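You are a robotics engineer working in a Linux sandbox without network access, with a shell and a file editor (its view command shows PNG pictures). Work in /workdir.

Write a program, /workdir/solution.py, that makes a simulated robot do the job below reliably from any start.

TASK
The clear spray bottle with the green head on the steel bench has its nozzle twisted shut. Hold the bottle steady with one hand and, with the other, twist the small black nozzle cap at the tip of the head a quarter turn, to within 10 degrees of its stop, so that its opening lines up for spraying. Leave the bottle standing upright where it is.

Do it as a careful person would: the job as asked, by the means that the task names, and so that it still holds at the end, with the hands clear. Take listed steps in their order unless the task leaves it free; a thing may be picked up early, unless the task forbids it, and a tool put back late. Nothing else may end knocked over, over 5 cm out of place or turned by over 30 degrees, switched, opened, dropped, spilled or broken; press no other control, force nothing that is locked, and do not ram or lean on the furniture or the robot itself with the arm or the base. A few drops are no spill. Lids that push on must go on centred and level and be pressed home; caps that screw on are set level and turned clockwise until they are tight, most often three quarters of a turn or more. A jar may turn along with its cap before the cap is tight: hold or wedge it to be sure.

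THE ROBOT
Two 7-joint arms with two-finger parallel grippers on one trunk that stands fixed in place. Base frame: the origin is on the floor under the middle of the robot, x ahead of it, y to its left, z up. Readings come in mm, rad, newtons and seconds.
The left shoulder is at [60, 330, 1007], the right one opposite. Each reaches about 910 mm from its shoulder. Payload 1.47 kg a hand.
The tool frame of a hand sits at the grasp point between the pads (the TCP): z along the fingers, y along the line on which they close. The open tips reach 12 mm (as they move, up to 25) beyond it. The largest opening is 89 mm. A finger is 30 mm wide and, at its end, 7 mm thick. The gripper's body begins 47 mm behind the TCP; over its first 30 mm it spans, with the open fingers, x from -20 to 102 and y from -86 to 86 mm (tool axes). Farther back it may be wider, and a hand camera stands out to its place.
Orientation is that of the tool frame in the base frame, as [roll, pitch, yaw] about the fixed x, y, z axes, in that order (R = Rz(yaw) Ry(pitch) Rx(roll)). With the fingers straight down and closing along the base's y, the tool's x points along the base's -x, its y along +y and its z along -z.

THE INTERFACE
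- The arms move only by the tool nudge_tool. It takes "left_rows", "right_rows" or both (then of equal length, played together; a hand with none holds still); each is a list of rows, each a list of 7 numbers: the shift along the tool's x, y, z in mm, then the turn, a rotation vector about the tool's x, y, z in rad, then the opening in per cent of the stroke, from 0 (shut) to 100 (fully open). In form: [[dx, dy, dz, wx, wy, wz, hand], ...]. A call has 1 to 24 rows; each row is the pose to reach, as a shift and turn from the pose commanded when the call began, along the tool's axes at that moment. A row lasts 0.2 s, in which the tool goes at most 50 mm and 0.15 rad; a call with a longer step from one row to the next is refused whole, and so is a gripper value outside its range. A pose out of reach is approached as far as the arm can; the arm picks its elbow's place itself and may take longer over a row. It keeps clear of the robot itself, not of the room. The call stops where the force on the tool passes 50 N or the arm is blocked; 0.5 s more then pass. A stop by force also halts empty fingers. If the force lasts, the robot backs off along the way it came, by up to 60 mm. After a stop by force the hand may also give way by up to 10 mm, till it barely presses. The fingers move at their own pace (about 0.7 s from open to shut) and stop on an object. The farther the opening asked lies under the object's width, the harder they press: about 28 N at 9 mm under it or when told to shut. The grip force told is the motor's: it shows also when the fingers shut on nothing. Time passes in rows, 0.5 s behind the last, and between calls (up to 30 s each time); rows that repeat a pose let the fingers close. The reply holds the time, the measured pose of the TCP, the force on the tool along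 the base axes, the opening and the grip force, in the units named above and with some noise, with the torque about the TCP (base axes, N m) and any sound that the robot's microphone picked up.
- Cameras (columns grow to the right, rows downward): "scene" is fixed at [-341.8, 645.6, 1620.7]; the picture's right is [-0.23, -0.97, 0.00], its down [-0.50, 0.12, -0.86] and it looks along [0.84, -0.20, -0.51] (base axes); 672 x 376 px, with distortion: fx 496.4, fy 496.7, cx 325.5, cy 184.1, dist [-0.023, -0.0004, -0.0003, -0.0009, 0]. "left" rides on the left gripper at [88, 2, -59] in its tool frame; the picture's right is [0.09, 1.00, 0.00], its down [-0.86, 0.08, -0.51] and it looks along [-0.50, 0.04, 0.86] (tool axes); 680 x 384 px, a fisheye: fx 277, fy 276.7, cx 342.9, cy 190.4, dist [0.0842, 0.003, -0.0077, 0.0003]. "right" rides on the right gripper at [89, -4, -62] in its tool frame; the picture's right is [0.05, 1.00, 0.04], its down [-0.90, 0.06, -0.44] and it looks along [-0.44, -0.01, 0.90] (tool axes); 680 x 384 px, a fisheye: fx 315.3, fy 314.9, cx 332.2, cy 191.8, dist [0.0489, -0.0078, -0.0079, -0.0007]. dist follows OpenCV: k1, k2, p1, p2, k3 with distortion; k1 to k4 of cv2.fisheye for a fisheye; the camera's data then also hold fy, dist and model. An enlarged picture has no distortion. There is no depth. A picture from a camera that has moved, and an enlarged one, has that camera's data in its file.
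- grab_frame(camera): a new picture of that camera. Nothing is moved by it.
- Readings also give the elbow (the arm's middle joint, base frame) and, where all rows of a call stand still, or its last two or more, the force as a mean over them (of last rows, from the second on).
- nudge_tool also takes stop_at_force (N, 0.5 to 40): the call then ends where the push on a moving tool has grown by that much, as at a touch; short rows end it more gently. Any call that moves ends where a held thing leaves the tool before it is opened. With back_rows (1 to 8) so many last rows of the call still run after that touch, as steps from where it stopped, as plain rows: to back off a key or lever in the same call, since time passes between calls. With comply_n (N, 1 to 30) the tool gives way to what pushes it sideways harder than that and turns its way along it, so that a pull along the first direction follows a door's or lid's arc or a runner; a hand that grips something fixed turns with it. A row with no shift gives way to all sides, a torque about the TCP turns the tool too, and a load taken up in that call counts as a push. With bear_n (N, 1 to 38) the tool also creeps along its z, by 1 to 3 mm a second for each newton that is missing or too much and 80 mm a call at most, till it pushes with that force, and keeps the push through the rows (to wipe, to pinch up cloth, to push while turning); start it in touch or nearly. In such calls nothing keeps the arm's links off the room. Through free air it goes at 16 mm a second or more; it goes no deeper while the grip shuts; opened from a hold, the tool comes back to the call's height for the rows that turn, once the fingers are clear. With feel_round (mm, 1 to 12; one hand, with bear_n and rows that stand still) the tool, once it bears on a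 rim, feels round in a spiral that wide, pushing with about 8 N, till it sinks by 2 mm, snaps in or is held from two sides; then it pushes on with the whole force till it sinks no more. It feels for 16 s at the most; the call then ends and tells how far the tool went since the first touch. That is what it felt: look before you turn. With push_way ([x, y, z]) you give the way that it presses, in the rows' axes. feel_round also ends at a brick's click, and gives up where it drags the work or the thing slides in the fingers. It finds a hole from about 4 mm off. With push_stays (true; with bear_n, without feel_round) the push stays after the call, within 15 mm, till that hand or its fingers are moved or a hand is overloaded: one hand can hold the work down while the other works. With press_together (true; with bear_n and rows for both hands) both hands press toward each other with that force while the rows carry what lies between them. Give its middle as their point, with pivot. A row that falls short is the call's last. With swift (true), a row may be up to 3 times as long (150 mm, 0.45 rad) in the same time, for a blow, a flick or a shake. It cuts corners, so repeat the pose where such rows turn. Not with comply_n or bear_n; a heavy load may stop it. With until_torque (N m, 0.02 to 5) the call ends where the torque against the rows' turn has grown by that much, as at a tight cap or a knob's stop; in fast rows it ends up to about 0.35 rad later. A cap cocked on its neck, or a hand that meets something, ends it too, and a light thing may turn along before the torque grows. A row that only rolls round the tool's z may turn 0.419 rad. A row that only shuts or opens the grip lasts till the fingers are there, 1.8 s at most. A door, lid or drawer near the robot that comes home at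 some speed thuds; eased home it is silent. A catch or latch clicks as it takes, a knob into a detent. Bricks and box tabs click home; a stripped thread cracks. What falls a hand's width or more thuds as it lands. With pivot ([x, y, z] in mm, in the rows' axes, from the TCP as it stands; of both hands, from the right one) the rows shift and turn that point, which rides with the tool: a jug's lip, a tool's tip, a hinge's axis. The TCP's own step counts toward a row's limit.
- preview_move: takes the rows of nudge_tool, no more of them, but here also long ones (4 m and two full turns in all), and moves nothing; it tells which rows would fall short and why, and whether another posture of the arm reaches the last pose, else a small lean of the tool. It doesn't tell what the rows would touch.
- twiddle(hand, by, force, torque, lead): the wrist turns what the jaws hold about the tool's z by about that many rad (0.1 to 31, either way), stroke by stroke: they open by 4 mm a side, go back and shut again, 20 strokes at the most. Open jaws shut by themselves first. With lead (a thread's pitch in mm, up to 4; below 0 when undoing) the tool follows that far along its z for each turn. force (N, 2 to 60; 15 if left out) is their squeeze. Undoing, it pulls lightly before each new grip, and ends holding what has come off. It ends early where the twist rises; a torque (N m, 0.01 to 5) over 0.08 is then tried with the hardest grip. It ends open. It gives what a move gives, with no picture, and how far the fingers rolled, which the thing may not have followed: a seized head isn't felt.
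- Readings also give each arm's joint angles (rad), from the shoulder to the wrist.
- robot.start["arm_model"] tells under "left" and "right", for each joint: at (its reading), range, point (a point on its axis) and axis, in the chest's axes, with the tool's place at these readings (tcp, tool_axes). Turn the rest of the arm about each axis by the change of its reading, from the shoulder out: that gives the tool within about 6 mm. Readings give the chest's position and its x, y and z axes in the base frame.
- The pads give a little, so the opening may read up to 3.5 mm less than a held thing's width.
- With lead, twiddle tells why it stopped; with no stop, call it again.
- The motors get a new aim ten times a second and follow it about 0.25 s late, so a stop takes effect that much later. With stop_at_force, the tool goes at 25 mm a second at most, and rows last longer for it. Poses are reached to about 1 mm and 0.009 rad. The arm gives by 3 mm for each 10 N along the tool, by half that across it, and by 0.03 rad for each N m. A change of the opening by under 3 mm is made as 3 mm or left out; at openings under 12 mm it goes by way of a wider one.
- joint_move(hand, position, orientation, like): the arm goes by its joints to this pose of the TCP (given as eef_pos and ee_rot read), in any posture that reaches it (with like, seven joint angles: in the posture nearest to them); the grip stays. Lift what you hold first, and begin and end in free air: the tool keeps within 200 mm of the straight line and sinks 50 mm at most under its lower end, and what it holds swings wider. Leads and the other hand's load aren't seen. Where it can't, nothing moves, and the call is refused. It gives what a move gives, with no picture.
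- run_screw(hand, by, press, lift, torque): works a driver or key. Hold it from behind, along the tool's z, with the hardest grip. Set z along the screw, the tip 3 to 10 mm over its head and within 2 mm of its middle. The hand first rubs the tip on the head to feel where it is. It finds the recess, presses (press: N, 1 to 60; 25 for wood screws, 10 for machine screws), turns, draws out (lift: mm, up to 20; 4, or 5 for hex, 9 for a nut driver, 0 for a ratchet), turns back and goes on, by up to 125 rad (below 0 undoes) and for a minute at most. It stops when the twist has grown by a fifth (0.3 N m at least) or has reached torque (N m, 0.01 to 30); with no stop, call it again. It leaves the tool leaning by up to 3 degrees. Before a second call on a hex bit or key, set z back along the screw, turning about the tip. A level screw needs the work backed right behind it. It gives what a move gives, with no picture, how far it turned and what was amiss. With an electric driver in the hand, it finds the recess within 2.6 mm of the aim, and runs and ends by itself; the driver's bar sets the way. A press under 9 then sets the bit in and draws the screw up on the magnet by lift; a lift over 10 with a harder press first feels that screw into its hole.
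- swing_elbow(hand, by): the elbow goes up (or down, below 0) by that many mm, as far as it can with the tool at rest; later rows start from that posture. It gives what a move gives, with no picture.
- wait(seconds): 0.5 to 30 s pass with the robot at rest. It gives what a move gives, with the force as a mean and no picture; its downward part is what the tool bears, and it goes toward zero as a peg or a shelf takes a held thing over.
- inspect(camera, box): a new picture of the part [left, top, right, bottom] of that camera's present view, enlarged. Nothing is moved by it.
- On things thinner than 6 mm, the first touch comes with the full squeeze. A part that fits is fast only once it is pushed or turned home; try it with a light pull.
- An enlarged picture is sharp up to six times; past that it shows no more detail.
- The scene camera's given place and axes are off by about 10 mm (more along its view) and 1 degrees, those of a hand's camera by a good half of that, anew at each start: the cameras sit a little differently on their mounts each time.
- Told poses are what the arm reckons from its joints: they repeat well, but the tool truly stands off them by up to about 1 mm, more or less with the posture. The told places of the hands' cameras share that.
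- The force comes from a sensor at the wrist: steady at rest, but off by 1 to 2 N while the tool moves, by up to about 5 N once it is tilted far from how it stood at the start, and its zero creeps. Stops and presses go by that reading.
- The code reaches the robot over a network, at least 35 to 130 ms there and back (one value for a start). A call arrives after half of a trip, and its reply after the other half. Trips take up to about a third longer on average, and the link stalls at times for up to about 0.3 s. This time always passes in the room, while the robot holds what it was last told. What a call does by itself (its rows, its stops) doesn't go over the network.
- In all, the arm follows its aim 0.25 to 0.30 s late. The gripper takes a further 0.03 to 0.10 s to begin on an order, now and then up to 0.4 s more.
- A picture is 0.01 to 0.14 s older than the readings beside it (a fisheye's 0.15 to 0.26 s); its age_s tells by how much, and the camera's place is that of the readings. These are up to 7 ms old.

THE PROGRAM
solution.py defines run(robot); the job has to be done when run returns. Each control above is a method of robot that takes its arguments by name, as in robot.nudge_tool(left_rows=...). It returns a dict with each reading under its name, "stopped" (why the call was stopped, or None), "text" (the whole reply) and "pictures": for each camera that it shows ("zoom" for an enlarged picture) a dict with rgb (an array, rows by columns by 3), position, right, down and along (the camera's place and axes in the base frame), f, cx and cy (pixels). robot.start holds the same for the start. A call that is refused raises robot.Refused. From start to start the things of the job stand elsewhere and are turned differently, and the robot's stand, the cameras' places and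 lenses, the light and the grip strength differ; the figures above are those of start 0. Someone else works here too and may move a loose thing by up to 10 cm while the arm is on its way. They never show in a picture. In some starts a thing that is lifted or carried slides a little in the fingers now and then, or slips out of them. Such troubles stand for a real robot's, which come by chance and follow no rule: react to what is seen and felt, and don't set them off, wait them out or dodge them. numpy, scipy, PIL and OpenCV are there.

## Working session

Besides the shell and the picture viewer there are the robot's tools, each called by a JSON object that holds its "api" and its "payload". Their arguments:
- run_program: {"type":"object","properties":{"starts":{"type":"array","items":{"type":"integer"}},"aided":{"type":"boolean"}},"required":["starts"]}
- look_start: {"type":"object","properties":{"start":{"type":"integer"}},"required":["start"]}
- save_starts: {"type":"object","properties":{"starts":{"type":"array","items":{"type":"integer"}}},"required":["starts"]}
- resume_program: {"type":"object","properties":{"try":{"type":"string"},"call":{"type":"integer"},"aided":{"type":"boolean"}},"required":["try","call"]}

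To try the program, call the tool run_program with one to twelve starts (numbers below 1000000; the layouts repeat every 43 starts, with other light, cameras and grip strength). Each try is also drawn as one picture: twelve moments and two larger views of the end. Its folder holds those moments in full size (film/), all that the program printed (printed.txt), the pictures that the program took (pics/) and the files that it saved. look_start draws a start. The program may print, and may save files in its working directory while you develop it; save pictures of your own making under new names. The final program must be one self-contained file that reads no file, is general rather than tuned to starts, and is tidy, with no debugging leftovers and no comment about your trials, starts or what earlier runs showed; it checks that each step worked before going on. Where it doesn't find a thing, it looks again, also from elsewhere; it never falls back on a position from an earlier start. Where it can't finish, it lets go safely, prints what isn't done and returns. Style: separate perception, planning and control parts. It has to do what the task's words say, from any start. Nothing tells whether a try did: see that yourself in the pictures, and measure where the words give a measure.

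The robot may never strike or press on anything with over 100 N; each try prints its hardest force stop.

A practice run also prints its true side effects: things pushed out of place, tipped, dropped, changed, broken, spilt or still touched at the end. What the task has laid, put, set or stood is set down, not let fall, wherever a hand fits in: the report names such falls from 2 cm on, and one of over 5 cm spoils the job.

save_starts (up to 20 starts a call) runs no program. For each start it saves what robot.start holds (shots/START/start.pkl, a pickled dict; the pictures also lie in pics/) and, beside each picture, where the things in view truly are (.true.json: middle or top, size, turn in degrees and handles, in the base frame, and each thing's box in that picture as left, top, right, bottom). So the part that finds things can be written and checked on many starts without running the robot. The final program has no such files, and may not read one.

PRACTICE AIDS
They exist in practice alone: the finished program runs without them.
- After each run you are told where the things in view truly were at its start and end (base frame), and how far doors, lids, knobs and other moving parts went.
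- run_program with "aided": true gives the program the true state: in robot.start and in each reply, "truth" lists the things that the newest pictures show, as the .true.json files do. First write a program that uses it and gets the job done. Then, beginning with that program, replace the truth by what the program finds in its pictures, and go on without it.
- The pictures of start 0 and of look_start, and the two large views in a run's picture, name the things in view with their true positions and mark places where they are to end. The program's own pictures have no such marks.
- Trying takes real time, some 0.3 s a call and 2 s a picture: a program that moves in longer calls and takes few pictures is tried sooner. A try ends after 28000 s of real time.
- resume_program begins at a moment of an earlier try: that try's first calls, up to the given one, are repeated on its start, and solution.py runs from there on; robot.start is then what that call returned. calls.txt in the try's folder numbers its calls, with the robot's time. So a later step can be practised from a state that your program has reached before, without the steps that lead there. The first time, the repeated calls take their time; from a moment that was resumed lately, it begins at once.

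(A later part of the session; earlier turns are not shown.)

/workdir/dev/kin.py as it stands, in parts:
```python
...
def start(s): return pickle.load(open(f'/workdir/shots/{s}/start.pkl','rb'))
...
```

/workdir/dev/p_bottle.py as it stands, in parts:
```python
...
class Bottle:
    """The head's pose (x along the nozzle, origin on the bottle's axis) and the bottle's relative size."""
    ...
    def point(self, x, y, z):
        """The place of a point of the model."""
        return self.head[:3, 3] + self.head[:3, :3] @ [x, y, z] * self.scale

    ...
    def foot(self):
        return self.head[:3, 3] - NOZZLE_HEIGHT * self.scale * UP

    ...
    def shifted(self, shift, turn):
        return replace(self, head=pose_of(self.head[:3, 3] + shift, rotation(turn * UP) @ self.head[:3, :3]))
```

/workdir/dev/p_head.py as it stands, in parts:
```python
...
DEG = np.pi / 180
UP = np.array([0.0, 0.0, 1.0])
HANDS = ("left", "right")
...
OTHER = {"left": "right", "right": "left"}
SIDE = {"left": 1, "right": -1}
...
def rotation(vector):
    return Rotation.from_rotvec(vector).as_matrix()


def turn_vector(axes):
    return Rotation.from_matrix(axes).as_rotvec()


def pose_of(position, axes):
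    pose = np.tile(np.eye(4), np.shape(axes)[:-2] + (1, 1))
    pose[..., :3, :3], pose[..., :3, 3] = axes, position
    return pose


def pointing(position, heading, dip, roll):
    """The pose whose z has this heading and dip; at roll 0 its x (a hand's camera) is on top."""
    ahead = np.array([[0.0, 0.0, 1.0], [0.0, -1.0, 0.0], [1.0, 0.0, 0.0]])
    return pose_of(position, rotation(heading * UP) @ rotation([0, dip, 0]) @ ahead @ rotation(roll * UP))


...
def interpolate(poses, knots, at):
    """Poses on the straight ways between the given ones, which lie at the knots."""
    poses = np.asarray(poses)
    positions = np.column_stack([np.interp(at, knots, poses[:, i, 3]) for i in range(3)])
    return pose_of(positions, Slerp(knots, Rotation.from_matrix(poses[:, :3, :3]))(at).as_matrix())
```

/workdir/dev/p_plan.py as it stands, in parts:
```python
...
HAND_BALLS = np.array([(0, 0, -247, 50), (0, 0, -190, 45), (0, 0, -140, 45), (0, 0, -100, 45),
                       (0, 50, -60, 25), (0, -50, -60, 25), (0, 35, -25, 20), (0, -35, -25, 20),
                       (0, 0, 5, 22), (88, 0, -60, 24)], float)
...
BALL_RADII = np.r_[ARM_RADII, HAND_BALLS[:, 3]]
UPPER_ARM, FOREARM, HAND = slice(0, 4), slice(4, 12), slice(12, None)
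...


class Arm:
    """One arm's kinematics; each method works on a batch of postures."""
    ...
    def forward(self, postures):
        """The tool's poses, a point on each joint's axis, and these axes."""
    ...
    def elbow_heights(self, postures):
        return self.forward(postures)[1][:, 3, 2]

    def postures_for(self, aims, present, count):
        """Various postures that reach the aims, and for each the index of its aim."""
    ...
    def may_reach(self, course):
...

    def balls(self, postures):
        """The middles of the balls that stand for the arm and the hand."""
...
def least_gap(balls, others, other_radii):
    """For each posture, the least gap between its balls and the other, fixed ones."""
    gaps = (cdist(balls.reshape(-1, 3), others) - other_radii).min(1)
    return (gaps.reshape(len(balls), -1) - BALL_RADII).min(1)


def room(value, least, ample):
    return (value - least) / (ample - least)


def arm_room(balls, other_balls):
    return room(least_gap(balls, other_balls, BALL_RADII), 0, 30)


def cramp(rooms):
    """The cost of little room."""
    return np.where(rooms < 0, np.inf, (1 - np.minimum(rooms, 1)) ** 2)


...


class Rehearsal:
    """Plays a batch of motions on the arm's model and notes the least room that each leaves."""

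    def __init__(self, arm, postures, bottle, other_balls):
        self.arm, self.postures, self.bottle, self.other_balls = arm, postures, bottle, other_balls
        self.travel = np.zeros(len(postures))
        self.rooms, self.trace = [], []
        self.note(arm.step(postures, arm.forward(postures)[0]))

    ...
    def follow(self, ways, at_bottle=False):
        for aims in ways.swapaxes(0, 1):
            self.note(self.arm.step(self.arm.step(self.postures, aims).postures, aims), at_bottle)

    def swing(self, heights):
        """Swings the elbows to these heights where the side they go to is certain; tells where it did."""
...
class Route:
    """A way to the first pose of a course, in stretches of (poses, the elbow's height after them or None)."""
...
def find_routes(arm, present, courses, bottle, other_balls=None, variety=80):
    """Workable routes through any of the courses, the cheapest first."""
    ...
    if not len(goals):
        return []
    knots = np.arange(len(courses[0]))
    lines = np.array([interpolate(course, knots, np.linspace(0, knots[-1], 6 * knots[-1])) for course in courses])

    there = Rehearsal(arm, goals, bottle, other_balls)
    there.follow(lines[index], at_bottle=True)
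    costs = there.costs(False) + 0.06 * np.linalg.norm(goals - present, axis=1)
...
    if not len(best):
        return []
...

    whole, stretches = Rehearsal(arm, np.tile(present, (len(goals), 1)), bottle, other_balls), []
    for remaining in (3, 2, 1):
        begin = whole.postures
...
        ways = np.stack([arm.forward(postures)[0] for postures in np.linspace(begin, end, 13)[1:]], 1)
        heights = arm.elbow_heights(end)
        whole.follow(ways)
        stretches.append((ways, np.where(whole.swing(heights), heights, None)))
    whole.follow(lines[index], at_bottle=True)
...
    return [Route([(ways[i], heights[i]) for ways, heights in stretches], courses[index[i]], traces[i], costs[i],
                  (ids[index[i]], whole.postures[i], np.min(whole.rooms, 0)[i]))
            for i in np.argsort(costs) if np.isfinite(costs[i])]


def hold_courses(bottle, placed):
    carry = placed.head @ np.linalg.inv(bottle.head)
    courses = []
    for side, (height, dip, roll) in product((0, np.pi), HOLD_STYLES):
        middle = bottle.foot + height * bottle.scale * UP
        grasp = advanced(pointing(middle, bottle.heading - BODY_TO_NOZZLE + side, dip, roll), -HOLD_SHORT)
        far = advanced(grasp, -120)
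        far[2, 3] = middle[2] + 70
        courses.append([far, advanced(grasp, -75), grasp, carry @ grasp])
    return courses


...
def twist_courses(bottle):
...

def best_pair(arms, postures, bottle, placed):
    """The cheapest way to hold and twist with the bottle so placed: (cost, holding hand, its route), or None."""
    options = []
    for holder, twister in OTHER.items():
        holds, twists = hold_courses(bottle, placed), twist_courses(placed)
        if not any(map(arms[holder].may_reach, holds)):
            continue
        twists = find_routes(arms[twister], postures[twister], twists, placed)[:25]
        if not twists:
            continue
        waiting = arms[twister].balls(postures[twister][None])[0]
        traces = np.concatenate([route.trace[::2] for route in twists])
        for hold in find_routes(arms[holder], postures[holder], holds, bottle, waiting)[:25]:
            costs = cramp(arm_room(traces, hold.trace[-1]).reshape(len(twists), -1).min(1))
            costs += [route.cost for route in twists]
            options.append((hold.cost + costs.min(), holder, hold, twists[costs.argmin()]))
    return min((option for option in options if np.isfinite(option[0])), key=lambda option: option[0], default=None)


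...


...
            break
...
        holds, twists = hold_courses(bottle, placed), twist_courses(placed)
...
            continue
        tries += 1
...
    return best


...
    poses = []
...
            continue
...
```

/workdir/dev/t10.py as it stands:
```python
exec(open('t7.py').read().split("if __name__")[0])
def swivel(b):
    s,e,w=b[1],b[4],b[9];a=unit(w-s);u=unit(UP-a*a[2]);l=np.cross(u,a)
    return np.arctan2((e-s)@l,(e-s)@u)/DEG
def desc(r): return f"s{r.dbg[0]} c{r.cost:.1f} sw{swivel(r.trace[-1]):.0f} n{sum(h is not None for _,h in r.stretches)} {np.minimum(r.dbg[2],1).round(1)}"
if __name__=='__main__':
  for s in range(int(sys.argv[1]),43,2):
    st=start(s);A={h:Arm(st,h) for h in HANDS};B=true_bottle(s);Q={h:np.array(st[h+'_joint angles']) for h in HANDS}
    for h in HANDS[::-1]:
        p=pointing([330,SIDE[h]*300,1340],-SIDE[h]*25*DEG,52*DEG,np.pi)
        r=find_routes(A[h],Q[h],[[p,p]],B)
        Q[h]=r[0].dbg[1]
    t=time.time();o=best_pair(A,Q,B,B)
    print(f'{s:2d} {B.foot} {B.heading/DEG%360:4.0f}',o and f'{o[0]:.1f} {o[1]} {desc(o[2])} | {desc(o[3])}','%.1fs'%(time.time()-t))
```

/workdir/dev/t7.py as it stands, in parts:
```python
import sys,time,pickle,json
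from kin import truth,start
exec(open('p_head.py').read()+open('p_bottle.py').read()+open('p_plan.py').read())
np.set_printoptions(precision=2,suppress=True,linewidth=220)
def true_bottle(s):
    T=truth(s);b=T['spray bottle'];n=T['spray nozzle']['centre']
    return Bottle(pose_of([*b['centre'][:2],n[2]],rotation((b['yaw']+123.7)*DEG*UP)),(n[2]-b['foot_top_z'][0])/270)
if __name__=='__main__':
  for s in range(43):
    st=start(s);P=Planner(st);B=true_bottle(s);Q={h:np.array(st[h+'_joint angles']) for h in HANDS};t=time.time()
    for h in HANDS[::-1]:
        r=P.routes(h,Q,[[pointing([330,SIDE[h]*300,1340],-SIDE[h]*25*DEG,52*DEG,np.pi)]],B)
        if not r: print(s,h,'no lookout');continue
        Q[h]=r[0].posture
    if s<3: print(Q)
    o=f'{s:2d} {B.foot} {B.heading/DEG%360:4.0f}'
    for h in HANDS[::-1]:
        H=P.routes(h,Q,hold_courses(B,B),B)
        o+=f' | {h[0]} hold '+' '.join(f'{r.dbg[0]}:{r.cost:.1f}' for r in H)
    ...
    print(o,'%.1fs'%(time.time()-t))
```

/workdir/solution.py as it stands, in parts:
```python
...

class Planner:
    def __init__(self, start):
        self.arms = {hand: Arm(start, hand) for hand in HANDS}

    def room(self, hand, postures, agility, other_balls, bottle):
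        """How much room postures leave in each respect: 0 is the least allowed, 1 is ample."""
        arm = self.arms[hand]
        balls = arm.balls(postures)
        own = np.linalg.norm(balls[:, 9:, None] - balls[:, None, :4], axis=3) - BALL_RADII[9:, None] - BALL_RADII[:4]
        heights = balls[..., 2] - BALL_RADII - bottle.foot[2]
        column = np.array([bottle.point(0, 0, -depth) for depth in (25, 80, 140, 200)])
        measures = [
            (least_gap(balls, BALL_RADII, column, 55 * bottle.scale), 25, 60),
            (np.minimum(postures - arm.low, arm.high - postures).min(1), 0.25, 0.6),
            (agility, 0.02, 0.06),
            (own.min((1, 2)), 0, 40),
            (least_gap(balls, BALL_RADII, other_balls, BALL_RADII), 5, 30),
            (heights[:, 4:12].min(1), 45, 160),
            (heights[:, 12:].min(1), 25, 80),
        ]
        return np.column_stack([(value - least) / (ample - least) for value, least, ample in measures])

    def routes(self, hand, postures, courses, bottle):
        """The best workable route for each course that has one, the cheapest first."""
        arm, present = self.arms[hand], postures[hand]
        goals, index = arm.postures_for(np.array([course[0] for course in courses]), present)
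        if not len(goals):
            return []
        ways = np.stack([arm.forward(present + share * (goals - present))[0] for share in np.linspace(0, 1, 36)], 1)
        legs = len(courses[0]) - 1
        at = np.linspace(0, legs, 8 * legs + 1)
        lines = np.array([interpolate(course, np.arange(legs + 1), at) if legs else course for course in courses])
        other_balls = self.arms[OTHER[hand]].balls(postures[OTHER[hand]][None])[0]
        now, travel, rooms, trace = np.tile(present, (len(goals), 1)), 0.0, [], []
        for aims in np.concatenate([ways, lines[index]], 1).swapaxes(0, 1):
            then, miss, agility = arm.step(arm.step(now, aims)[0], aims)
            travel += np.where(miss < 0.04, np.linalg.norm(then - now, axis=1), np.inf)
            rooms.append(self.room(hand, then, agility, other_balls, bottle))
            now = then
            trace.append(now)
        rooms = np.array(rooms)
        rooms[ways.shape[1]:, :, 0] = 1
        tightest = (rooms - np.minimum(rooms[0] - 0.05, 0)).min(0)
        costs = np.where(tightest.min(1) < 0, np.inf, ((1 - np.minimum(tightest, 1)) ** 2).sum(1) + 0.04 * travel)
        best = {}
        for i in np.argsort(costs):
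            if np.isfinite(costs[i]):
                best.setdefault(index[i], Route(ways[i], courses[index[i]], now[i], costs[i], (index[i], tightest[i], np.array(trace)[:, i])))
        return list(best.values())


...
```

```bash
cd /workdir/dev && python3 - <<'EOF'
s=open('p_plan.py').read()
s=s.replace('''ARM_REACH = 720.0
''','''WRIST_BACK, WRIST_ASIDE, WRIST_REACH = 247.0, 76.0, 640.0
''')
s=s.replace('''        wrists = np.array(course) @ np.r_[HAND_BALLS[0, :3], 1]
        return np.linalg.norm(wrists[:, :3] - self.points[1], axis=1).max() < ARM_REACH
''','''        x, y, z, _ = (np.linalg.inv(course) @ np.r_[self.points[1], 1]).T
        return np.hypot(np.hypot(x, y) - WRIST_ASIDE, z + WRIST_BACK).max() < WRIST_REACH
''')
a=s.index("    best = np.argsort(costs)[:min(80");b=s.index("def hold_courses")
s=s[:a]+'''    best = np.argsort(costs)[:np.isfinite(costs).sum()][:variety]
    if not len(best):
        return []
    tried = np.resize(best, 3 * variety)
    goals, index = goals[tried], index[tried]
    bends = np.random.default_rng(0).normal(size=goals.shape) * [0.2, 0.15, 0.2, 0.1, 0.3, 0.2, 0.4]
    bends[:len(best)] = 0

    whole, stretches = Rehearsal(arm, np.tile(present, (len(goals), 1)), bottle, other_balls), []
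    for remaining in (3, 2, 1):
        begin = whole.postures
        end = begin + (goals - begin) / remaining + bends * (remaining > 1)
        ways = np.stack([arm.forward(postures)[0] for postures in np.linspace(begin, end, 13)[1:]], 1)
        heights = arm.elbow_heights(end)
        whole.follow(ways)
        stretches.append((ways, np.where(whole.swing(heights), heights, None)))
    whole.follow(lines[index], at_bottle=True)
    costs = whole.costs(True) + straying(np.concatenate([ways for ways, _ in stretches], 1)[..., :3, 3])
    traces = np.stack(whole.trace, 1)
    return [Route([(ways[i], heights[i]) for ways, heights in stretches], courses[index[i]], traces[i], costs[i],
                  (ids[index[i]], whole.postures[i], np.min(whole.rooms, 0)[i]))
            for i in np.argsort(costs) if np.isfinite(costs[i])]


'''+s[b:]
s=s.replace('''class Rehearsal:''','''def straying(places):
    """The cost of ways that swing wide or sag, as unseen things may stand there."""
    first, last = places[:, :1], places[:, -1:]
    lengths = np.linalg.norm(places - first, axis=2) + np.linalg.norm(places - last, axis=2)
    sag = np.minimum(first, last)[:, 0, 2] - places[..., 2].min(1)
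    return cramp(room(lengths.max(1) - lengths[:, 0], 250, 40)) + cramp(room(sag, 70, 10))


class Rehearsal:''')
s+='''

def placements():
    """Ways to shift and turn the bottle on the bench, each with a cost, the slightest first."""
    turns = [0] + [sign * angle * DEG for angle in (12, 25, 40, 60, 80, 100, 125, 150) for sign in (1, -1)]
    shifts = [np.zeros(3)] + [rotation(heading * DEG * UP) @ [length, 0, 0]
                              for length in (40, 90, 150, 220, 300, 380, 460) for heading in range(0, 360, 15)]
    options = [(np.linalg.norm(shift) / 30 + abs(turn) + (1.5 if turn or shift.any() else 0), shift, turn)
               for shift, turn in product(shifts, turns)]
    return sorted(options, key=lambda option: option[0])


def plan_job(arms, postures, bottle, is_clear):
    """The holding hand and its route. The bottle stays put if the arms can work on it as it stands."""
    best, least, tries = None, np.inf, 0
    for penalty, shift, turn in placements():
        if penalty + 1.0 > least or tries == 30:
            break
        placed = bottle.shifted(shift, turn)
        holds, twists = hold_courses(bottle, placed), twist_courses(placed)
        if not any(any(map(arms[holder].may_reach, holds)) and any(map(arms[twister].may_reach, twists))
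                   for holder, twister in OTHER.items()) or not is_clear(shift):
            continue
        tries += 1
        option = best_pair(arms, postures, bottle, placed)
        if option and option[0] + penalty < least:
            best, least = (*option, shift, turn / DEG, tries), option[0] + penalty
    return best


def viewpoints(hand, mount, target, other_balls):
    """Tool poses high above the bench from which the hand's camera has a free sight of the target."""
    poses = []
    for eye in np.array([(300, 300, 1390), (280, 470, 1390), (320, 160, 1420)]) * [1, SIDE[hand], 1]:
        if (cdist(np.linspace(eye, target, 15)[:-2], other_balls) - BALL_RADII).min() < 20:
            continue
        x, y, z = target - eye
        poses += [pointing(eye, np.arctan2(y, x), np.arctan2(-z, np.hypot(x, y)), roll) @ np.linalg.inv(mount)
                  for roll in np.arange(0, 360, 30) * DEG]
    return poses
'''
open('p_plan.py','w').write(s)
EOF
cat > t11.py <<'EOF'
exec(open('t10.py').read().split("\nif __name__")[0])
def tool_pose(r,h): return pose_of(r[h+'_eef_pos'],Rotation.from_euler('xyz',r[h+'_ee_rot']).as_matrix())
for s in range(int(sys.argv[1]),43,2):
    st=start(s);A={h:Arm(st,h) for h in HANDS};B=true_bottle(s);Q={h:np.array(st[h+'_joint angles']) for h in HANDS}
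    t=time.time()
    for h in HANDS:
        R=Rehearsal(A[h],Q[h][None],B,None);R.follow(interpolate([tool_pose(st,h),pointing([300,SIDE[h]*280,1320],0,75*DEG,SIDE[h]*100*DEG)],[0,1],np.linspace(0,1,15))[None]);Q[h]=R.postures[0]
        if np.min(R.rooms)<.3: print(s,h,'rise',np.min(R.rooms,0),st[h+'_eef_pos'])
    cs=[]
    for tg in (np.array([650,0,1130.]),B.point(10,0,-10)):
      for h in HANDS:
        p=st['pictures'][h];M=np.linalg.inv(tool_pose(st,h))@pose_of(p['position'],np.c_[p['right'],p['down'],p['along']])
        ob=A[OTHER[h]].balls(Q[OTHER[h]][None])[0];now=A[h].forward(Q[h][None])[0][0]
        V=[[p,p] for p in viewpoints(h,M,tg,ob) if tg[0]==650 or abs(turn_vector((np.linalg.inv(now@M)@p@M)[:3,:3])[2])>45*DEG]
        r=find_routes(A[h],Q[h],V,B,ob,12)
        Q[h]=r[0].dbg[1];cs.append(r[0].cost)
    if s<4: print(s,Q,cs,time.time()-t)
    t=time.time();o=plan_job(A,Q,B,lambda s:True)
    print(f'{s:2d} {B.foot} {B.heading/DEG%360:4.0f} v{max(cs):.1f}',o and f'{o[0]:.1f} {o[1]} {desc(o[2])} | {desc(o[3])} {o[4:]}','%.1fs'%(time.time()-t))
EOF
export OMP_NUM_THREADS=1; (python3 t11.py 0 > /tmp/a & python3 t11.py 1 > /tmp/b; wait); sort -n /tmp/a /tmp/b | sed 's/array//g; s/\[0. 0. 0.\]//; s/  */ /g'
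```

```text
 0 [525. 857. 819.] 230 v0.1 None 58.4s
0 {'left': ([-0.2 , -1.08, -0.35, 2.16, -0.2 , 0.96, -1.47]), 'right': ([ 0.85, -1.13, -1.07, 2.05, 0.83, 1.61, -1.83])} [np.float64(0.051072190657462165), np.float64(0.048619064285250105), np.float64(0.0563767772127456), np.float64(0.0510269554113983)] 1.5653481483459473
 1 [748. 137. 813.] 138 v0.1 1.3 right s1 c1.0 sw50 n0 [1. 1. 1. 0.4 0.5 0.8 1. ] | s0 c0.3 sw-21 n1 [1. 1. 1. 1. 1. 1.] (([0., 0., 0.]), 0.0, 1) 2.1s
1 {'left': ([ 0.46, -1.24, -0.83, 2.23, 0.52, 1.13, -1.66]), 'right': ([ 0.47, -1.08, -0.53, 2.46, 1.12, 0.95, -2.02])} [np.float64(0.049619067512446886), np.float64(0.05283401242037697), np.float64(0.036462257225532306), np.float64(0.04127966586227011)] 1.4776341915130615
 2 [564. 130. 890.] 145 v0.1 1.5 right s1 c1.1 sw5 n1 [1. 1. 1. 0.2 0.7 0.6 1. ] | s0 c0.3 sw-0 n1 [0.7 1. 1. 1. 1. 1. ] (([0., 0., 0.]), 0.0, 1) 1.7s
2 {'left': ([ 0.77, -1. , -1.02, 1.85, 0.58, 1.58, -2.1 ]), 'right': ([ 0.64, -1.05, -1.03, 2.15, 0.96, 1.55, -1.98])} [np.float64(0.04809527254849477), np.float64(0.0536076465389942), np.float64(0.03567293383311168), np.float64(0.05106800745124868)] 1.5767712593078613
 3 [793. 24. 807.] 176 v0.1 1.1 right s0 c0.6 sw79 n2 [1. 0.8 1. 0.9 0.7 0.6 1. ] | s0 c0.4 sw-10 n0 [1. 1. 1. 0.7 1. 1. ] (([0., 0., 0.]), -12.0, 3) 6.2s
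3 {'left': ([ 0.69, -1.44, -0.83, 2.23, 0.35, 1.09, -1.45]), 'right': ([ 0.51, -1.15, -0.9 , 2.2 , 0.72, 1.23, -1.83])} [np.float64(0.04788585272257711), np.float64(0.0512642749347368), np.float64(0.03926764630556025), np.float64(0.0349957917812614)] 1.4816668033599854
 4 [ 469. -321. 813.] 42 v0.9 0.9 right s4 c0.7 sw33 n1 [1. 1. 1. 0.6 0.7 0.6 1. ] | s0 c0.2 sw-12 n0 [1. 1. 1. 1. 1. 1.] (([0., 0., 0.]), 25.0, 1) 3.4s
4 right rise [[-3.21 2.29 6.62 2.61 6.36 4.74]] [393.4, -495.8, 1215.0]
 5 [792. -59. 796.] 110 v0.1 1.4 right s0 c1.1 sw19 n2 [1. 1. 1. 0.2 0.7 0.6 1. ] | s0 c0.3 sw-22 n1 [1. 1. 1. 1. 1. 1.] (([0., 0., 0.]), 0.0, 1) 2.1s
 6 [824. -81. 818.] 181 v0.0 1.5 right s1 c0.9 sw57 n1 [1. 0.8 1. 0.4 0.5 0.8 1. ] | s0 c0.6 sw-21 n0 [1. 0.8 1. 0.8 1. 0.9] (([0., 0., 0.]), -12.0, 3) 7.6s
 7 [781. 124. 801.] 81 v0.1 None 34.5s
 8 [559. -30. 908.] 116 v0.0 1.4 right s0 c1.1 sw12 n0 [1. 0.8 1. 0.4 1. 0.3 1. ] | s0 c0.2 sw10 n0 [1. 1. 1. 1. 1. 1.] (([0., 0., 0.]), 0.0, 1) 2.0s
 9 [681. 43. 817.] 163 v0.1 1.3 right s0 c0.7 sw68 n2 [1. 1. 1. 0.7 0.8 0.5 1. ] | s0 c0.4 sw-28 n1 [0.9 0.9 1. 0.7 1. 1. ] (([0., 0., 0.]), 0.0, 1) 3.5s
10 [588. -73. 903.] 190 v0.1 1.1 left s7 c0.5 sw-29 n0 [1. 1. 1. 0.5 1. 0.7 1. ] | s2 c0.6 sw-13 n2 [0.8 1. 1. 1. 1. 1. ] (([0., 0., 0.]), 0.0, 1) 3.9s
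11 [547. -91. 804.] 99 v0.0 1.2 right s0 c0.9 sw78 n2 [0.9 1. 1. 0.4 0.7 0.5 1. ] | s0 c0.2 sw-4 n0 [0.9 1. 1. 1. 1. 1. ] (([0., 0., 0.]), 0.0, 1) 2.1s
12 [ 705. -199. 794.] 108 v0.1 1.3 right s1 c1.0 sw76 n0 [1. 1. 1. 0.9 0.4 0.5 1. ] | s0 c0.2 sw-14 n1 [1. 1. 1. 1. 1. 1.] (([0., 0., 0.]), 0.0, 1) 2.0s
13 [ 654. -106. 803.] 151 v0.1 2.2 left s0 c0.7 sw-70 n3 [0.8 1. 1. 1. 0.7 0.6 1. ] | s0 c1.0 sw32 n0 [1. 1. 1. 0.4 1. 0.6] (([0., 0., 0.]), 0.0, 1) 3.3s
14 [823. 41. 812.] 179 v0.1 1.1 right s0 c0.6 sw71 n2 [1. 1. 1. 0.9 0.8 0.5 1. ] | s0 c0.5 sw-28 n0 [1. 0.8 1. 0.7 1. 0.7] (([0., 0., 0.]), -12.0, 3) 6.4s
15 [755. 68. 911.] 219 v0.0 1.6 left s7 c0.4 sw-25 n1 [1. 1. 1. 0.5 1. 0.8 1. ] | s1 c1.1 sw48 n2 [0.3 1. 1. 0.5 1. 0.9] (([0., 0., 0.]), 0.0, 1) 1.4s
16 [582. 18. 797.] 224 v0.1 1.8 left s4 c0.4 sw-12 n0 [1. 1. 1. 1. 0.7 0.6 1. ] | s1 c1.4 sw8 n2 [0.2 1. 1. 0.4 1. 1. ] (([0., 0., 0.]), 0.0, 1) 4.0s
17 [ 388. -176. 883.] 134 v0.1 3.4 right s1 c2.9 sw18 n2 [0.1 0.5 0.9 0.3 0.7 0.3 1. ] | s0 c0.3 sw-0 n0 [1. 1. 1. 1. 1. 0.9] (([ -0., -40., 0.]), 0.0, 25) 77.1s
18 [764. 51. 908.] 100 v0.1 1.2 right s1 c0.6 sw-12 n0 [1. 1. 1. 0.7 0.7 0.6 1. ] | s0 c0.3 sw-24 n1 [1. 1. 1. 1. 1. 1.] (([0., 0., 0.]), 0.0, 1) 1.9s
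19 [ 703. -166. 809.] 72 v0.1 1.0 right s0 c0.8 sw-45 n1 [1. 1. 1. 0.5 0.8 0.5 1. ] | s0 c0.2 sw-12 n0 [1. 1. 1. 1. 1. 1.] (([0., 0., 0.]), 25.0, 2) 3.5s
20 [680. 14. 914.] 182 v0.1 1.5 right s1 c1.0 sw4 n0 [1. 1. 1. 0.2 0.8 0.6 1. ] | s0 c0.3 sw-47 n1 [1. 1. 1. 1. 1. 1.] (([0., 0., 0.]), -12.0, 3) 13.8s
21 [786. -15. 803.] 134 v0.1 1.5 right s0 c1.3 sw39 n0 [1. 0.7 1. 0.4 0.7 0.3 1. ] | s0 c0.3 sw-23 n1 [0.9 1. 1. 1. 1. 1. ] (([0., 0., 0.]), 0.0, 1) 2.0s
22 [812. 40. 876.] 202 v0.1 2.2 right s3 c1.9 sw-55 n1 [1. 0.6 1. 0.1 1. 0.4 1. ] | s1 c0.3 sw1 n0 [1. 1. 1. 1. 1. 1.] (([0., 0., 0.]), 0.0, 1) 1.6s
23 [769. 76. 828.] 64 v0.1 1.2 left s0 c0.6 sw-32 n1 [0.9 1. 1. 1. 0.8 0.5 1. ] | s0 c0.5 sw-18 n0 [1. 0.8 1. 1. 1. 0.9] (([-90., 0., 0.]), 80.0, 30) 33.8s
24 [ 663. -219. 795.] 144 v0.1 3.3 right s1 c2.6 sw92 n3 [0. 1. 1. 0.7 0.4 0.8 1. ] | s0 c0.7 sw-55 n2 [0.6 0.9 1. 0.7 1. 1. ] (([0., 0., 0.]), 0.0, 1) 12.5s
25 [ 634. -121. 917.] 158 v0.1 1.9 right s0 c1.5 sw69 n2 [1. 1. 1. 1. 1. 0.3 1. ] | s0 c0.3 sw-1 n0 [1. 0.9 1. 1. 1. 1. ] (([0., 0., 0.]), 0.0, 1) 1.7s
26 [731. 69. 805.] 106 v0.1 1.3 right s1 c1.0 sw59 n2 [1. 1. 1. 0.3 0.5 0.8 1. ] | s0 c0.2 sw55 n1 [1. 1. 1. 1. 1. 1.] (([0., 0., 0.]), 0.0, 1) 1.8s
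27 [819. -35. 788.] 88 v0.0 1.7 right s1 c1.4 sw-35 n1 [1. 0.6 1. 0.2 0.4 0.9 1. ] | s0 c0.3 sw-10 n1 [1. 0.8 1. 1. 1. 1. ] (([0., 0., 0.]), 12.0, 1) 4.3s
28 [694. -99. 879.] 71 v0.0 1.2 right s1 c0.9 sw-35 n1 [1. 1. 1. 0.5 0.7 0.6 1. ] | s0 c0.3 sw-19 n0 [1. 1. 1. 1. 1. 0.9] (([0., 0., 0.]), 12.0, 1) 1.9s
29 [ 729. -137. 803.] 213 v0.1 1.4 left s7 c0.6 sw-24 n0 [1. 0.7 1. 0.4 1. 1. 1. ] | s2 c0.8 sw3 n0 [0.8 1. 1. 0.4 1. 1. ] (([0., 0., 0.]), 0.0, 1) 2.0s
30 [ 611. -127. 815.] 211 v0.1 1.3 left s4 c0.4 sw-5 n0 [1. 1. 1. 1. 0.7 0.6 1. ] | s1 c0.9 sw3 n2 [0.4 1. 1. 0.5 1. 1. ] (([0., 0., 0.]), 0.0, 1) 3.7s
31 [749. -25. 812.] 199 v0.1 1.7 right s0 c0.7 sw62 n2 [1. 1. 1. 0.6 0.7 0.6 1. ] | s0 c0.6 sw-56 n1 [1. 0.8 1. 0.7 1. 0.6] (([0., 0., 0.]), -40.0, 5) 56.1s
32 [697. 17. 906.] 107 v0.0 0.9 right s1 c0.7 sw54 n0 [1. 1. 1. 0.5 0.7 0.6 1. ] | s0 c0.2 sw-17 n1 [1. 1. 1. 1. 1. 1.] (([0., 0., 0.]), 0.0, 1) 1.9s
33 [727. -24. 913.] 161 v0.0 1.7 left s2 c1.1 sw-57 n1 [1. 0.9 1. 0.6 0.5 0.7 1. ] | s0 c0.4 sw-22 n0 [1. 1. 1. 1. 1. 1.] (([0., 0., 0.]), 0.0, 1) 3.9s
34 [699. -94. 786.] 126 v0.1 1.7 left s0 c0.6 sw-40 n2 [1. 1. 1. 1. 0.7 0.5 1. ] | s0 c0.5 sw-8 n1 [1. 1. 1. 0.7 1. 1. ] (([0., 0., 0.]), 0.0, 1) 3.9s
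35 [741. 159. 804.] 204 v0.1 1.2 right s0 c0.6 sw64 n1 [1. 1. 1. 0.7 0.7 0.6 1. ] | s0 c0.4 sw-16 n0 [0.8 0.9 1. 0.7 1. 1. ] (([0., 0., 0.]), -25.0, 3) 5.7s
36 [ 589. -169. 800.] 166 v0.1 2.0 right s1 c1.7 sw-75 n1 [0.9 1. 1. 0.1 0.4 0.8 1. ] | s1 c0.3 sw8 n1 [1. 1. 1. 1. 1. 1.] (([0., 0., 0.]), 0.0, 1) 1.9s
37 [644. 81. 901.] 174 v0.0 1.4 right s0 c0.8 sw45 n2 [1. 1. 1. 0.7 1. 0.3 1. ] | s0 c0.3 sw-0 n1 [1. 1. 1. 1. 1. 1.] (([0., 0., 0.]), 0.0, 1) 3.9s
38 [656. -5. 901.] 112 v0.1 1.1 right s1 c0.9 sw-25 n0 [1. 1. 1. 0.3 0.8 0.6 1. ] | s0 c0.2 sw31 n0 [1. 1. 1. 1. 1. 1.] (([0., 0., 0.]), 0.0, 1) 2.0s
39 [ 591. -136. 872.] 66 v0.1 1.4 right s0 c1.1 sw3 n0 [1. 1. 1. 0.4 0.9 0.4 0.5] | s0 c0.3 sw-28 n1 [1. 1. 1. 1. 1. 1.] (([0., 0., 0.]), 12.0, 1) 3.7s
40 [ 617. -158. 899.] 160 v0.1 1.7 right s1 c1.2 sw10 n2 [1. 1. 1. 0.1 0.7 0.6 1. ] | s0 c0.3 sw-45 n0 [1. 1. 1. 0.9 1. 1. ] (([0., 0., 0.]), 0.0, 1) 2.0s
41 [587. -13. 882.] 141 v0.1 1.2 left s1 c0.4 sw-44 n1 [1. 1. 1. 1. 0.7 0.6 1. ] | s0 c0.4 sw73 n1 [1. 1. 1. 1. 1. 1.] (([0., 0., 0.]), 0.0, 1) 3.8s
42 [736. -74. 901.] 112 v0.1 1.2 right s1 c1.0 sw10 n1 [1. 1. 1. 0.3 0.8 0.6 1. ] | s0 c0.2 sw-21 n1 [1. 1. 1. 1. 1. 1.] (([0., 0., 0.]), 0.0, 1) 2.0s
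```

```bash
cd /workdir/dev && python3 - <<'EOF'
s=open('p_plan.py').read()
a=s.index("def straying");b=s.index("def hold_courses");c=s.index("def best_pair");d=s.index("def viewpoints")
s=s[:a]+'''class Rehearsal:
    """Plays a batch of motions on the arm's model and notes the least room that each leaves."""

    def __init__(self, arm, postures, bottle, other_balls, forgiving):
        """Forgiving allows for as little room as the first postures leave."""
        self.arm, self.postures, self.bottle, self.other_balls = arm, postures, bottle, other_balls
        self.travel, self.rooms = np.zeros(len(postures)), np.inf
        self.note(arm.step(postures, arm.forward(postures)[0]))
        self.allowance = forgiving * np.maximum(0.1 - self.rooms[0], 0)

    def note(self, step, at_bottle=False):
        self.travel += np.where(step.miss < 0.04, np.linalg.norm(step.postures - self.postures, axis=1), np.inf)
        self.postures = step.postures
        balls = self.arm.balls(self.postures)
        own = np.linalg.norm(balls[:, HAND, None] - balls[:, None, UPPER_ARM], axis=3)
        heights = balls[..., 2] - BALL_RADII - self.bottle.foot[2]
        column = np.array([self.bottle.point(0, 0, -depth) for depth in (25, 80, 140, 200)])
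        self.rooms = np.minimum(self.rooms, np.column_stack([
            room(np.minimum(self.postures - self.arm.low, self.arm.high - self.postures).min(1), 0.25, 0.6),
            room(step.agility, 0.02, 0.06),
            room((own - BALL_RADII[HAND, None] - BALL_RADII[UPPER_ARM]).min((1, 2)), 0, 40),
            room(heights[:, FOREARM].min(1), 45, 160),
            room(heights[:, HAND].min(1), 25, 80),
            room(least_gap(balls, column, -np.inf if at_bottle else 55 * self.bottle.scale), 15, 40),
            arm_room(balls, self.other_balls)]))
        return balls

    def follow(self, ways, at_bottle=False):
        """Takes each arm through its poses; gives the places of its balls on the way."""
        return np.stack([self.note(self.arm.step(self.arm.step(self.postures, aims).postures, aims), at_bottle)
                         for aims in ways.swapaxes(0, 1)], 1)

    def swing(self, heights):
        """Swings the elbows to these heights where the side they go to is certain; tells where it did."""
        aims = self.arm.forward(self.postures)[0]
        steps = [self.arm.step(self.postures, aims)]
        for _ in range(9):
            steps.append(self.arm.step(steps[-1].postures, aims, heights))
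        swung = np.abs(self.arm.elbow_heights(self.postures) - heights) > 12
        swung &= np.abs(self.arm.elbow_heights(steps[-1].postures) - heights) < 2
        swung &= (np.min([step.elbow_slope for step in steps], 0) > 8) & (steps[-1].elbow_slope > 25)
        for step in steps[1::2]:
            self.note(self.arm.step(np.where(swung[:, None], step.postures, self.postures), aims))
        return swung

    def keep(self, index):
        self.postures, self.travel, self.rooms = self.postures[index], self.travel[index], self.rooms[index]

    def costs(self):
        return cramp(self.rooms + self.allowance).sum(1) + 0.04 * self.travel


@dataclass
class Route:
    """A posture for the first pose of a course of straight moves, and the arm's balls along that course.

    The way there consists of stretches: poses, and the height to swing the elbow to after them, or None.
    """
    course: list
    posture: np.ndarray
    trace: np.ndarray
    cost: float
    stretches: tuple = ()
    dbg: object = None


def straight_moves(course):
    legs = len(course) - 1
    return interpolate(course, range(legs + 1), np.linspace(0, legs, 4 * legs + 1)) if legs else course


def cheapest(routes):
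    return sorted((route for route in routes if np.isfinite(route.cost)), key=lambda route: route.cost)


def straying(places, first, last):
    """The cost of ways that swing wide or sag, as unseen things may stand there."""
    lengths = np.linalg.norm(places - first, axis=2) + np.linalg.norm(places - last[:, None], axis=2)
    detour = lengths.max(1) - np.linalg.norm(last - first, axis=1)
    sag = np.minimum(first[2], last[:, 2]) - places[..., 2].min(1)
    return cramp(room(detour, 250, 40)) + cramp(room(sag, 70, 10))


def find_goals(arm, present, courses, bottle, other_balls, variety=120):
    """Postures in which the arm can run any of the courses, as routes that still lack a way there."""
    courses = [course for course in courses if arm.may_reach(course)]
    if not courses:
        return []
    lines = np.array([straight_moves(course) for course in courses])
    postures, index = arm.postures_for(lines[:, 0], present, variety)
    if not len(postures):
        return []
    rehearsal = Rehearsal(arm, postures, bottle, other_balls, forgiving=False)
    traces = rehearsal.follow(lines[index], at_bottle=True)
    costs = rehearsal.costs() + 0.08 * np.linalg.norm(postures - present, axis=1)
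    goals = []
    for goal in cheapest(map(Route, [courses[i] for i in index], postures, traces, costs)):
        if all(kept.course is not goal.course or np.abs(kept.posture - goal.posture).max() > 0.2 for kept in goals):
            goals.append(goal)
    return goals


def find_routes(arm, present, goals, bottle, other_balls, count=400):
    """Routes to the goals, the cheapest first. Bent joint moves are tried stretch by stretch; the better go on."""
    if not goals:
        return []
    index, stretches = np.resize(np.arange(min(len(goals), 40)), count), [()] * count
    targets, goal_costs = np.array([goal.posture for goal in goals]), np.array([goal.cost for goal in goals])
    lines = np.array([straight_moves(goal.course) for goal in goals])
    rehearsal = Rehearsal(arm, np.tile(present, (count, 1)), bottle, other_balls, forgiving=True)
    here, strayed, chance = arm.forward(present[None])[0][0, :3, 3], np.zeros(count), np.random.default_rng(0)
    for remaining in (3, 2, 1):
        begin = rehearsal.postures
        bends = chance.normal(size=begin.shape) * chance.random((count, 1)) * [0.4, 0.3, 0.4, 0.2, 0.7, 0.4, 0.9]
        end = begin + (targets[index] - begin) / remaining + bends * (remaining > 1)
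        ways = np.stack([arm.forward(postures)[0] for postures in np.linspace(begin, end, 11)[1:]], 1)
        heights = arm.elbow_heights(end)
        rehearsal.follow(ways)
        swung = rehearsal.swing(heights)
        stretches = [(*earlier, added) for earlier, added in zip(stretches, zip(ways, np.where(swung, heights, None)))]
        strayed = np.maximum(strayed, straying(ways[..., :3, 3], here, lines[index, 0, :3, 3]))
        if remaining > 1:
            to_go = np.linalg.norm(targets[index] - rehearsal.postures, axis=1)
            to_go -= np.linalg.norm(targets[index] - present, axis=1) * (remaining - 1) / 3
            scores = rehearsal.costs() + strayed + goal_costs[index] + 0.5 * to_go
            better = np.resize(np.argsort(scores)[:count // 2], count)
            rehearsal.keep(better)
            index, strayed, stretches = index[better], strayed[better], [stretches[i] for i in better]
    postures, traces = rehearsal.postures, rehearsal.follow(lines[index], at_bottle=True)
    return cheapest(map(Route, [goals[i].course for i in index], postures, traces, rehearsal.costs() + strayed, stretches, rehearsal.rooms))


'''+s[b:c]+s[d:]+'''

class Planner:
    """Plans from the postures in which the two arms now stand."""

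    def __init__(self, arms, postures, bottle):
        self.arms, self.postures, self.bottle = arms, postures, bottle
        self.balls = {hand: arms[hand].balls(postures[hand][None])[0] for hand in HANDS}

    def goals(self, hand, courses, other_balls, variety=120):
        return find_goals(self.arms[hand], self.postures[hand], courses, self.bottle, other_balls, variety)

    def routes(self, hand, goals, other_balls):
        return find_routes(self.arms[hand], self.postures[hand], goals, self.bottle, other_balls)

    def with_bottle(self, bottle):
        return Planner(self.arms, self.postures, bottle)

    def hold_for_twist(self, holder, turn):
        """The route to a hold that, with the bottle turned by so much, lets the other hand twist the cap."""
        twister, turned = OTHER[holder], self.with_bottle(self.bottle.shifted(0, turn))
        holds = hold_courses(self.bottle, turned.bottle)
        if not any(map(self.arms[holder].may_reach, holds)):
            return []
        twists = turned.goals(twister, twist_courses(turned.bottle), self.balls[holder][:2])
        if not twists:
            return []

        def beside(hold):
            rooms = arm_room(np.concatenate([goal.trace for goal in twists]), hold.trace[-1])
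            costs = cramp(rooms.reshape(len(twists), -1).min(1))
            return cheapest(replace(goal, cost=goal.cost + cost) for goal, cost in zip(twists, costs))

        def paired(routes, partners_of):
            return cheapest(replace(hold, cost=hold.cost + partner.cost, dbg=(hold, partner))
                            for hold in routes for partner in partners_of(hold)[:1])

        goals = paired(self.goals(holder, holds, self.balls[twister]), beside)
        routes = paired(self.routes(holder, goals, self.balls[twister]), beside)
        for hold in routes[:12:4]:
            found = paired([hold.dbg[0]], lambda hold: turned.routes(twister, beside(hold), hold.trace[-1]))
            if found:
                return found
        return []
'''
s=s.replace("room(least_gap(balls, other_balls, BALL_RADII), 0, 30)","room(least_gap(balls, other_balls, BALL_RADII[:len(other_balls)]), 0, 30)")
s=s.replace("[(300, 300, 1390), (280, 470, 1390), (320, 160, 1420)]","[(350, 280, 1390), (320, 470, 1390), (350, 150, 1420)]")
open('p_plan.py','w').write(s)
EOF
cat > t11.py <<'EOF'
exec(open('t10.py').read().split("\nif __name__")[0])
def desc(r): return f"dip{np.arcsin(-r.course[0][2,2])/DEG:.0f} c{r.cost:.1f} sw{swivel(r.trace[-1]):.0f} n{sum(h is not None for _,h in r.stretches)} {np.minimum(r.dbg,1).round(1)}"
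def tool_pose(r,h): return pose_of(r[h+'_eef_pos'],Rotation.from_euler('xyz',r[h+'_ee_rot']).as_matrix())
def to_views(st,B):
    A={h:Arm(st,h) for h in HANDS};Q={h:np.array(st[h+'_joint angles']) for h in HANDS};cs=[]
    for b in (Bottle(pose_of([650,0,1130],np.eye(3)),1.),B):
      for h in HANDS:
        p=st['pictures'][h];M=np.linalg.inv(tool_pose(st,h))@pose_of(p['position'],np.c_[p['right'],p['down'],p['along']])
        P=Planner(A,Q,b);ob=P.balls[OTHER[h]];now=A[h].forward(Q[h][None])[0][0]
        V=[[p] for p in viewpoints(h,M,b.point(0,0,0),ob) if b is not B or abs(turn_vector((np.linalg.inv(now@M)@p@M)[:3,:3])[2])>45*DEG]
        r=P.routes(h,P.goals(h,V,ob,6),ob)
        Q[h]=r[0].posture;cs.append(r[0].cost)
    return A,Q,cs
if __name__=='__main__':
  for s in range(int(sys.argv[1]),43,2):
    st=start(s);B=true_bottle(s);t=time.time();A,Q,cs=to_views(st,B)
    if s<3: print(s,Q,time.time()-t)
    t=time.time();P=Planner(A,Q,B);o=[(h,r) for h in HANDS for r in P.hold_for_twist(h,0)];o.sort(key=lambda x:x[1].cost)
    print(f'{s:2d} {B.foot} {B.heading/DEG%360:4.0f} dz{min(st[h+"_eef_pos"][2] for h in HANDS)-B.head[2,3]:.0f} v{max(cs):.1f}',[f'{r.cost:.1f} {h} {desc(r.dbg[0])} | {desc(r.dbg[1])}' for h,r in o[:1]],'%.1fs'%(time.time()-t))
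EOF
export OMP_NUM_THREADS=1; (python3 t11.py 0 > /tmp/a & python3 t11.py 1 > /tmp/b; wait); sort -n /tmp/a /tmp/b | sed 's/array//g; s/1\. /1 /g; s/  */ /g'
```

```text
 0 [525. 857. 819.] 230 dz112 v0.1 [] 0.0s
0 {'left': ([-0.7 , -1.12, -0.04, 2.5 , 0.21, 0.5 , -1.18]), 'right': ([ 0.55, -0.97, -1.02, 2.2 , 1.03, 1.58, -1.48])} 3.209073305130005
 1 [748. 137. 813.] 138 dz112 v0.1 ['1.2 right dip20 c0.9 sw51 n1 [1 1 1 0.3 0.5 1 1 ] | dip-0 c0.2 sw-19 n0 [1 1 1 1 1 1 1.]'] 3.4s
1 {'left': ([ 0.46, -0.72, -0.17, 1.97, 0.26, 1.01, -1.63]), 'right': ([ 0.14, -0.85, -0.79, 2.34, 1.26, 1.39, -1.76])} 2.789774179458618
 2 [564. 130. 890.] 145 dz111 v0.1 ['1.1 right dip10 c0.8 sw80 n1 [1 1 1 0.6 0.4 1 1 ] | dip-0 c0.3 sw-2 n1 [0.6 1 1 1 1 1 1 ]'] 2.5s
2 {'left': ([ 0.54, -0.94, -0.98, 2.08, 0.82, 1.43, -1.83]), 'right': ([ 0.27, -0.91, -0.87, 2.34, 1.23, 1.48, -1.65])} 3.1582133769989014
 3 [793. 24. 807.] 176 dz140 v0.1 ['1.1 right dip28 c0.4 sw89 n1 [0.7 0.9 1 0.8 0.7 0.9 1 ] | dip-0 c0.7 sw-4 n0 [0.8 0.9 1 0.7 1 1 0.6]'] 4.0s
 4 [ 469. -321 813.] 42 dz135 v0.1 [] 0.0s
 5 [792. -59. 796.] 110 dz156 v0.1 ['1.3 right dip20 c1.0 sw-51 n1 [1 1 1 0.3 0.5 1 1 ] | dip-0 c0.2 sw-17 n0 [1 1 1 1 1 1 1.]'] 2.5s
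 6 [824. -81 818.] 181 dz132 v0.1 ['1.4 right dip20 c0.8 sw45 n1 [1 1 1 0.4 0.5 1 1 ] | dip-0 c0.6 sw-80 n3 [0.8 1 1 0.8 1 1 0.7]'] 3.6s
 7 [781 124. 801.] 81 dz190 v0.1 [] 0.0s
 8 [559. -30. 908.] 116 dz111 v0.1 ['0.8 right dip20 c0.7 sw36 n1 [1 1 1 0.4 0.8 0.8 1 ] | dip-0 c0.2 sw2 n0 [1 1 1 1 1 1 1.]'] 3.4s
 9 [681 43. 817.] 163 dz159 v0.1 ['1.3 right dip28 c0.8 sw79 n2 [1 1 1 1 0.8 0.8 1 ] | dip-0 c0.5 sw-28 n1 [0.9 1 1 0.7 1 1 0.7]'] 5.2s
10 [588. -73. 903.] 190 dz110 v0.1 ['1.4 left dip4 c0.4 sw-24 n0 [1 1 1 0.5 1 1 1 ] | dip-0 c1.0 sw58 n2 [0.5 1 1 0.4 1 1 1 ]'] 5.4s
11 [547. -91 804.] 99 dz146 v0.1 ['1.2 right dip28 c0.9 sw56 n2 [1 1 1 0.2 0.7 0.9 1 ] | dip-0 c0.2 sw-4 n0 [0.9 1 1 1 1 1 0.8]'] 3.5s
12 [ 705. -199. 794.] 108 dz111 v0.1 ['1.0 right dip20 c0.7 sw76 n0 [1 1 1 0.9 0.4 0.9 1 ] | dip-0 c0.2 sw-22 n0 [1 1 1 1 1 1 1.]'] 2.3s
13 [ 654. -106. 803.] 151 dz214 v0.1 ['1.1 right dip28 c0.4 sw83 n2 [0.9 1 1 0.9 0.7 0.9 1 ] | dip-0 c0.7 sw-45 n1 [0.8 1 1 0.7 1 1 0.6]'] 5.1s
14 [823. 41 812.] 179 dz111 v0.1 ['0.9 right dip28 c0.4 sw72 n1 [1 1 1 1 0.8 0.8 1 ] | dip-0 c0.6 sw-78 n1 [1 1 1 0.8 1 1 0.5]'] 3.9s
15 [755. 68. 911.] 219 dz111 v0.1 ['1.1 left dip20 c0.3 sw-20 n0 [1 1 1 1 0.8 0.9 1 ] | dip-0 c0.8 sw27 n1 [0.7 0.7 1 1 1 0.6 1 ]'] 2.3s
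16 [582. 18. 797.] 224 dz134 v0.1 ['1.6 left dip28 c0.2 sw-9 n0 [1 1 1 1 0.7 0.9 1 ] | dip-0 c1.3 sw-3 n0 [0.2 1 1 0.4 1 1 1 ]'] 5.5s
17 [ 388. -176. 883.] 134 dz112 v0.1 ['0.7 left dip20 c0.3 sw-69 n2 [1 1 1 1 0.7 0.9 1 ] | dip-0 c0.4 sw37 n1 [1 1 1 0.9 1 0.9 0.7]'] 3.5s
18 [764. 51 908.] 100 dz111 v0.1 ['1.2 right dip10 c0.9 sw-45 n1 [1 1 1 0.4 0.4 1 1 ] | dip-0 c0.2 sw-25 n0 [1 1 1 1 1 1 1.]'] 2.4s
19 [ 703. -166. 809.] 72 dz110 v0.1 [] 0.0s
20 [680. 14. 914.] 182 dz110 v0.1 ['1.1 right dip4 c0.7 sw-80 n2 [1 1 1 0.3 1 0.8 1 ] | dip-0 c0.3 sw-68 n1 [1 1 1 0.9 1 1 0.7]'] 4.3s
21 [786. -15. 803.] 134 dz181 v0.1 ['1.2 right dip28 c0.9 sw39 n1 [1 0.6 1 0.4 0.7 0.8 1 ] | dip-0 c0.3 sw-20 n0 [0.9 1 1 1 1 1 0.8]'] 2.9s
22 [812. 40. 876.] 202 dz142 v0.1 ['1.9 right dip4 c1.5 sw-71 n1 [0.8 0.6 1 0.2 1 0.7 1 ] | dip-0 c0.3 sw2 n1 [1 1 1 1 1 1 1.]'] 1.3s
23 [769. 76. 828.] 64 dz141 v0.1 [] 0.0s
24 [ 663. -219. 795.] 144 dz111 v0.1 ['2.2 right dip28 c1.5 sw92 n2 [0.5 1 1 0.7 0.7 0.9 1 ] | dip-0 c0.7 sw-35 n1 [1 0.7 1 0.6 1 1 0.7]'] 2.4s
25 [ 634. -121 917.] 158 dz111 v0.1 ['1.2 right dip20 c0.9 sw45 n1 [1 1 1 0.4 0.8 0.9 1 ] | dip-0 c0.3 sw-37 n0 [1 1 1 1 1 1 0.9]'] 3.1s
26 [731 69. 805.] 106 dz205 v0.1 ['1.3 right dip20 c1.0 sw69 n1 [1 1 1 0.4 0.5 0.9 1 ] | dip-0 c0.4 sw-22 n0 [1 1 1 1 1 1 0.6]'] 2.8s
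27 [819. -35. 788.] 88 dz136 v0.1 [] 0.0s
28 [694. -99. 879.] 71 dz111 v0.1 [] 0.0s
29 [ 729. -137. 803.] 213 dz158 v0.1 ['1.4 left dip4 c0.6 sw-25 n0 [1 0.7 1 0.4 1 1 1 ] | dip-0 c0.8 sw3 n0 [0.8 1 1 0.4 1 1 1 ]'] 2.9s
30 [ 611 -127. 815.] 211 dz141 v0.1 ['1.1 left dip28 c0.2 sw-1 n0 [1 1 1 1 0.7 0.9 1 ] | dip-0 c0.9 sw2 n2 [0.4 1 1 0.5 1 1 1 ]'] 5.1s
31 [749. -25. 812.] 199 dz132 v0.1 ['1.4 right dip4 c1.1 sw-80 n3 [0.8 1 1 0.1 1 1 1 ] | dip-0 c0.3 sw3 n0 [1 1 1 1 1 1 0.9]'] 2.6s
32 [697. 17. 906.] 107 dz110 v0.1 ['0.8 right dip20 c0.6 sw44 n2 [1 1 1 0.4 0.7 0.9 1 ] | dip-0 c0.2 sw-13 n0 [1 1 1 1 1 1 1.]'] 3.0s
33 [727. -24. 913.] 161 dz111 v0.1 ['1.0 right dip28 c0.5 sw45 n3 [1 1 1 0.7 1 0.6 1 ] | dip-0 c0.4 sw-29 n0 [1 0.9 1 1 1 1 0.7]'] 5.1s
34 [699. -94. 786.] 126 dz142 v0.1 ['0.9 right dip28 c0.4 sw67 n1 [1 1 1 0.9 0.7 0.8 1 ] | dip-0 c0.5 sw-13 n0 [0.5 1 1 1 1 1 0.8]'] 5.4s
35 [741 159. 804.] 204 dz170 v0.1 ['1.7 right dip28 c0.4 sw83 n2 [0.9 1 1 0.8 0.7 0.9 1 ] | dip-0 c1.3 sw-86 n1 [0.4 1 1 0.5 1 1 0.4]'] 3.0s
36 [ 589. -169. 800.] 166 dz178 v0.1 ['2.0 right dip20 c1.5 sw-81 n2 [0.9 0.9 1 0.1 0.4 0.9 1 ] | dip-0 c0.5 sw9 n0 [1 1 1 1 1 1 0.6]'] 2.9s
37 [644. 81 901.] 174 dz111 v0.1 ['0.7 right dip28 c0.4 sw72 n2 [1 1 1 0.9 1 0.6 1 ] | dip-0 c0.3 sw0 n0 [1 0.9 1 1 1 1 0.8]'] 5.7s
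38 [656. -5. 901.] 112 dz111 v0.1 ['0.9 right dip28 c0.7 sw37 n1 [1 1 1 0.4 1 0.6 1 ] | dip-0 c0.2 sw-5 n0 [1 1 1 1 1 1 1.]'] 2.7s
39 [ 591 -136. 872.] 66 dz112 v0.1 [] 0.0s
40 [ 617. -158. 899.] 160 dz111 v0.1 ['1.7 right dip20 c0.4 sw68 n2 [0.9 1 1 0.8 0.7 0.9 1 ] | dip-0 c1.3 sw8 n0 [0.9 0.2 1 1 1 1 0.9]'] 2.2s
41 [587. -13. 882.] 141 dz111 v0.1 ['0.9 left dip20 c0.3 sw-62 n1 [1 1 1 1 0.7 0.9 1 ] | dip-0 c0.7 sw-7 n1 [1 1 1 1 1 0.5 1 ]'] 4.0s
42 [736. -74. 901.] 112 dz112 v0.1 ['1.1 right dip20 c0.8 sw-23 n0 [1 1 1 0.3 0.8 0.9 1 ] | dip-0 c0.3 sw-11 n0 [0.9 1 1 1 1 1 0.8]'] 1.5s
```

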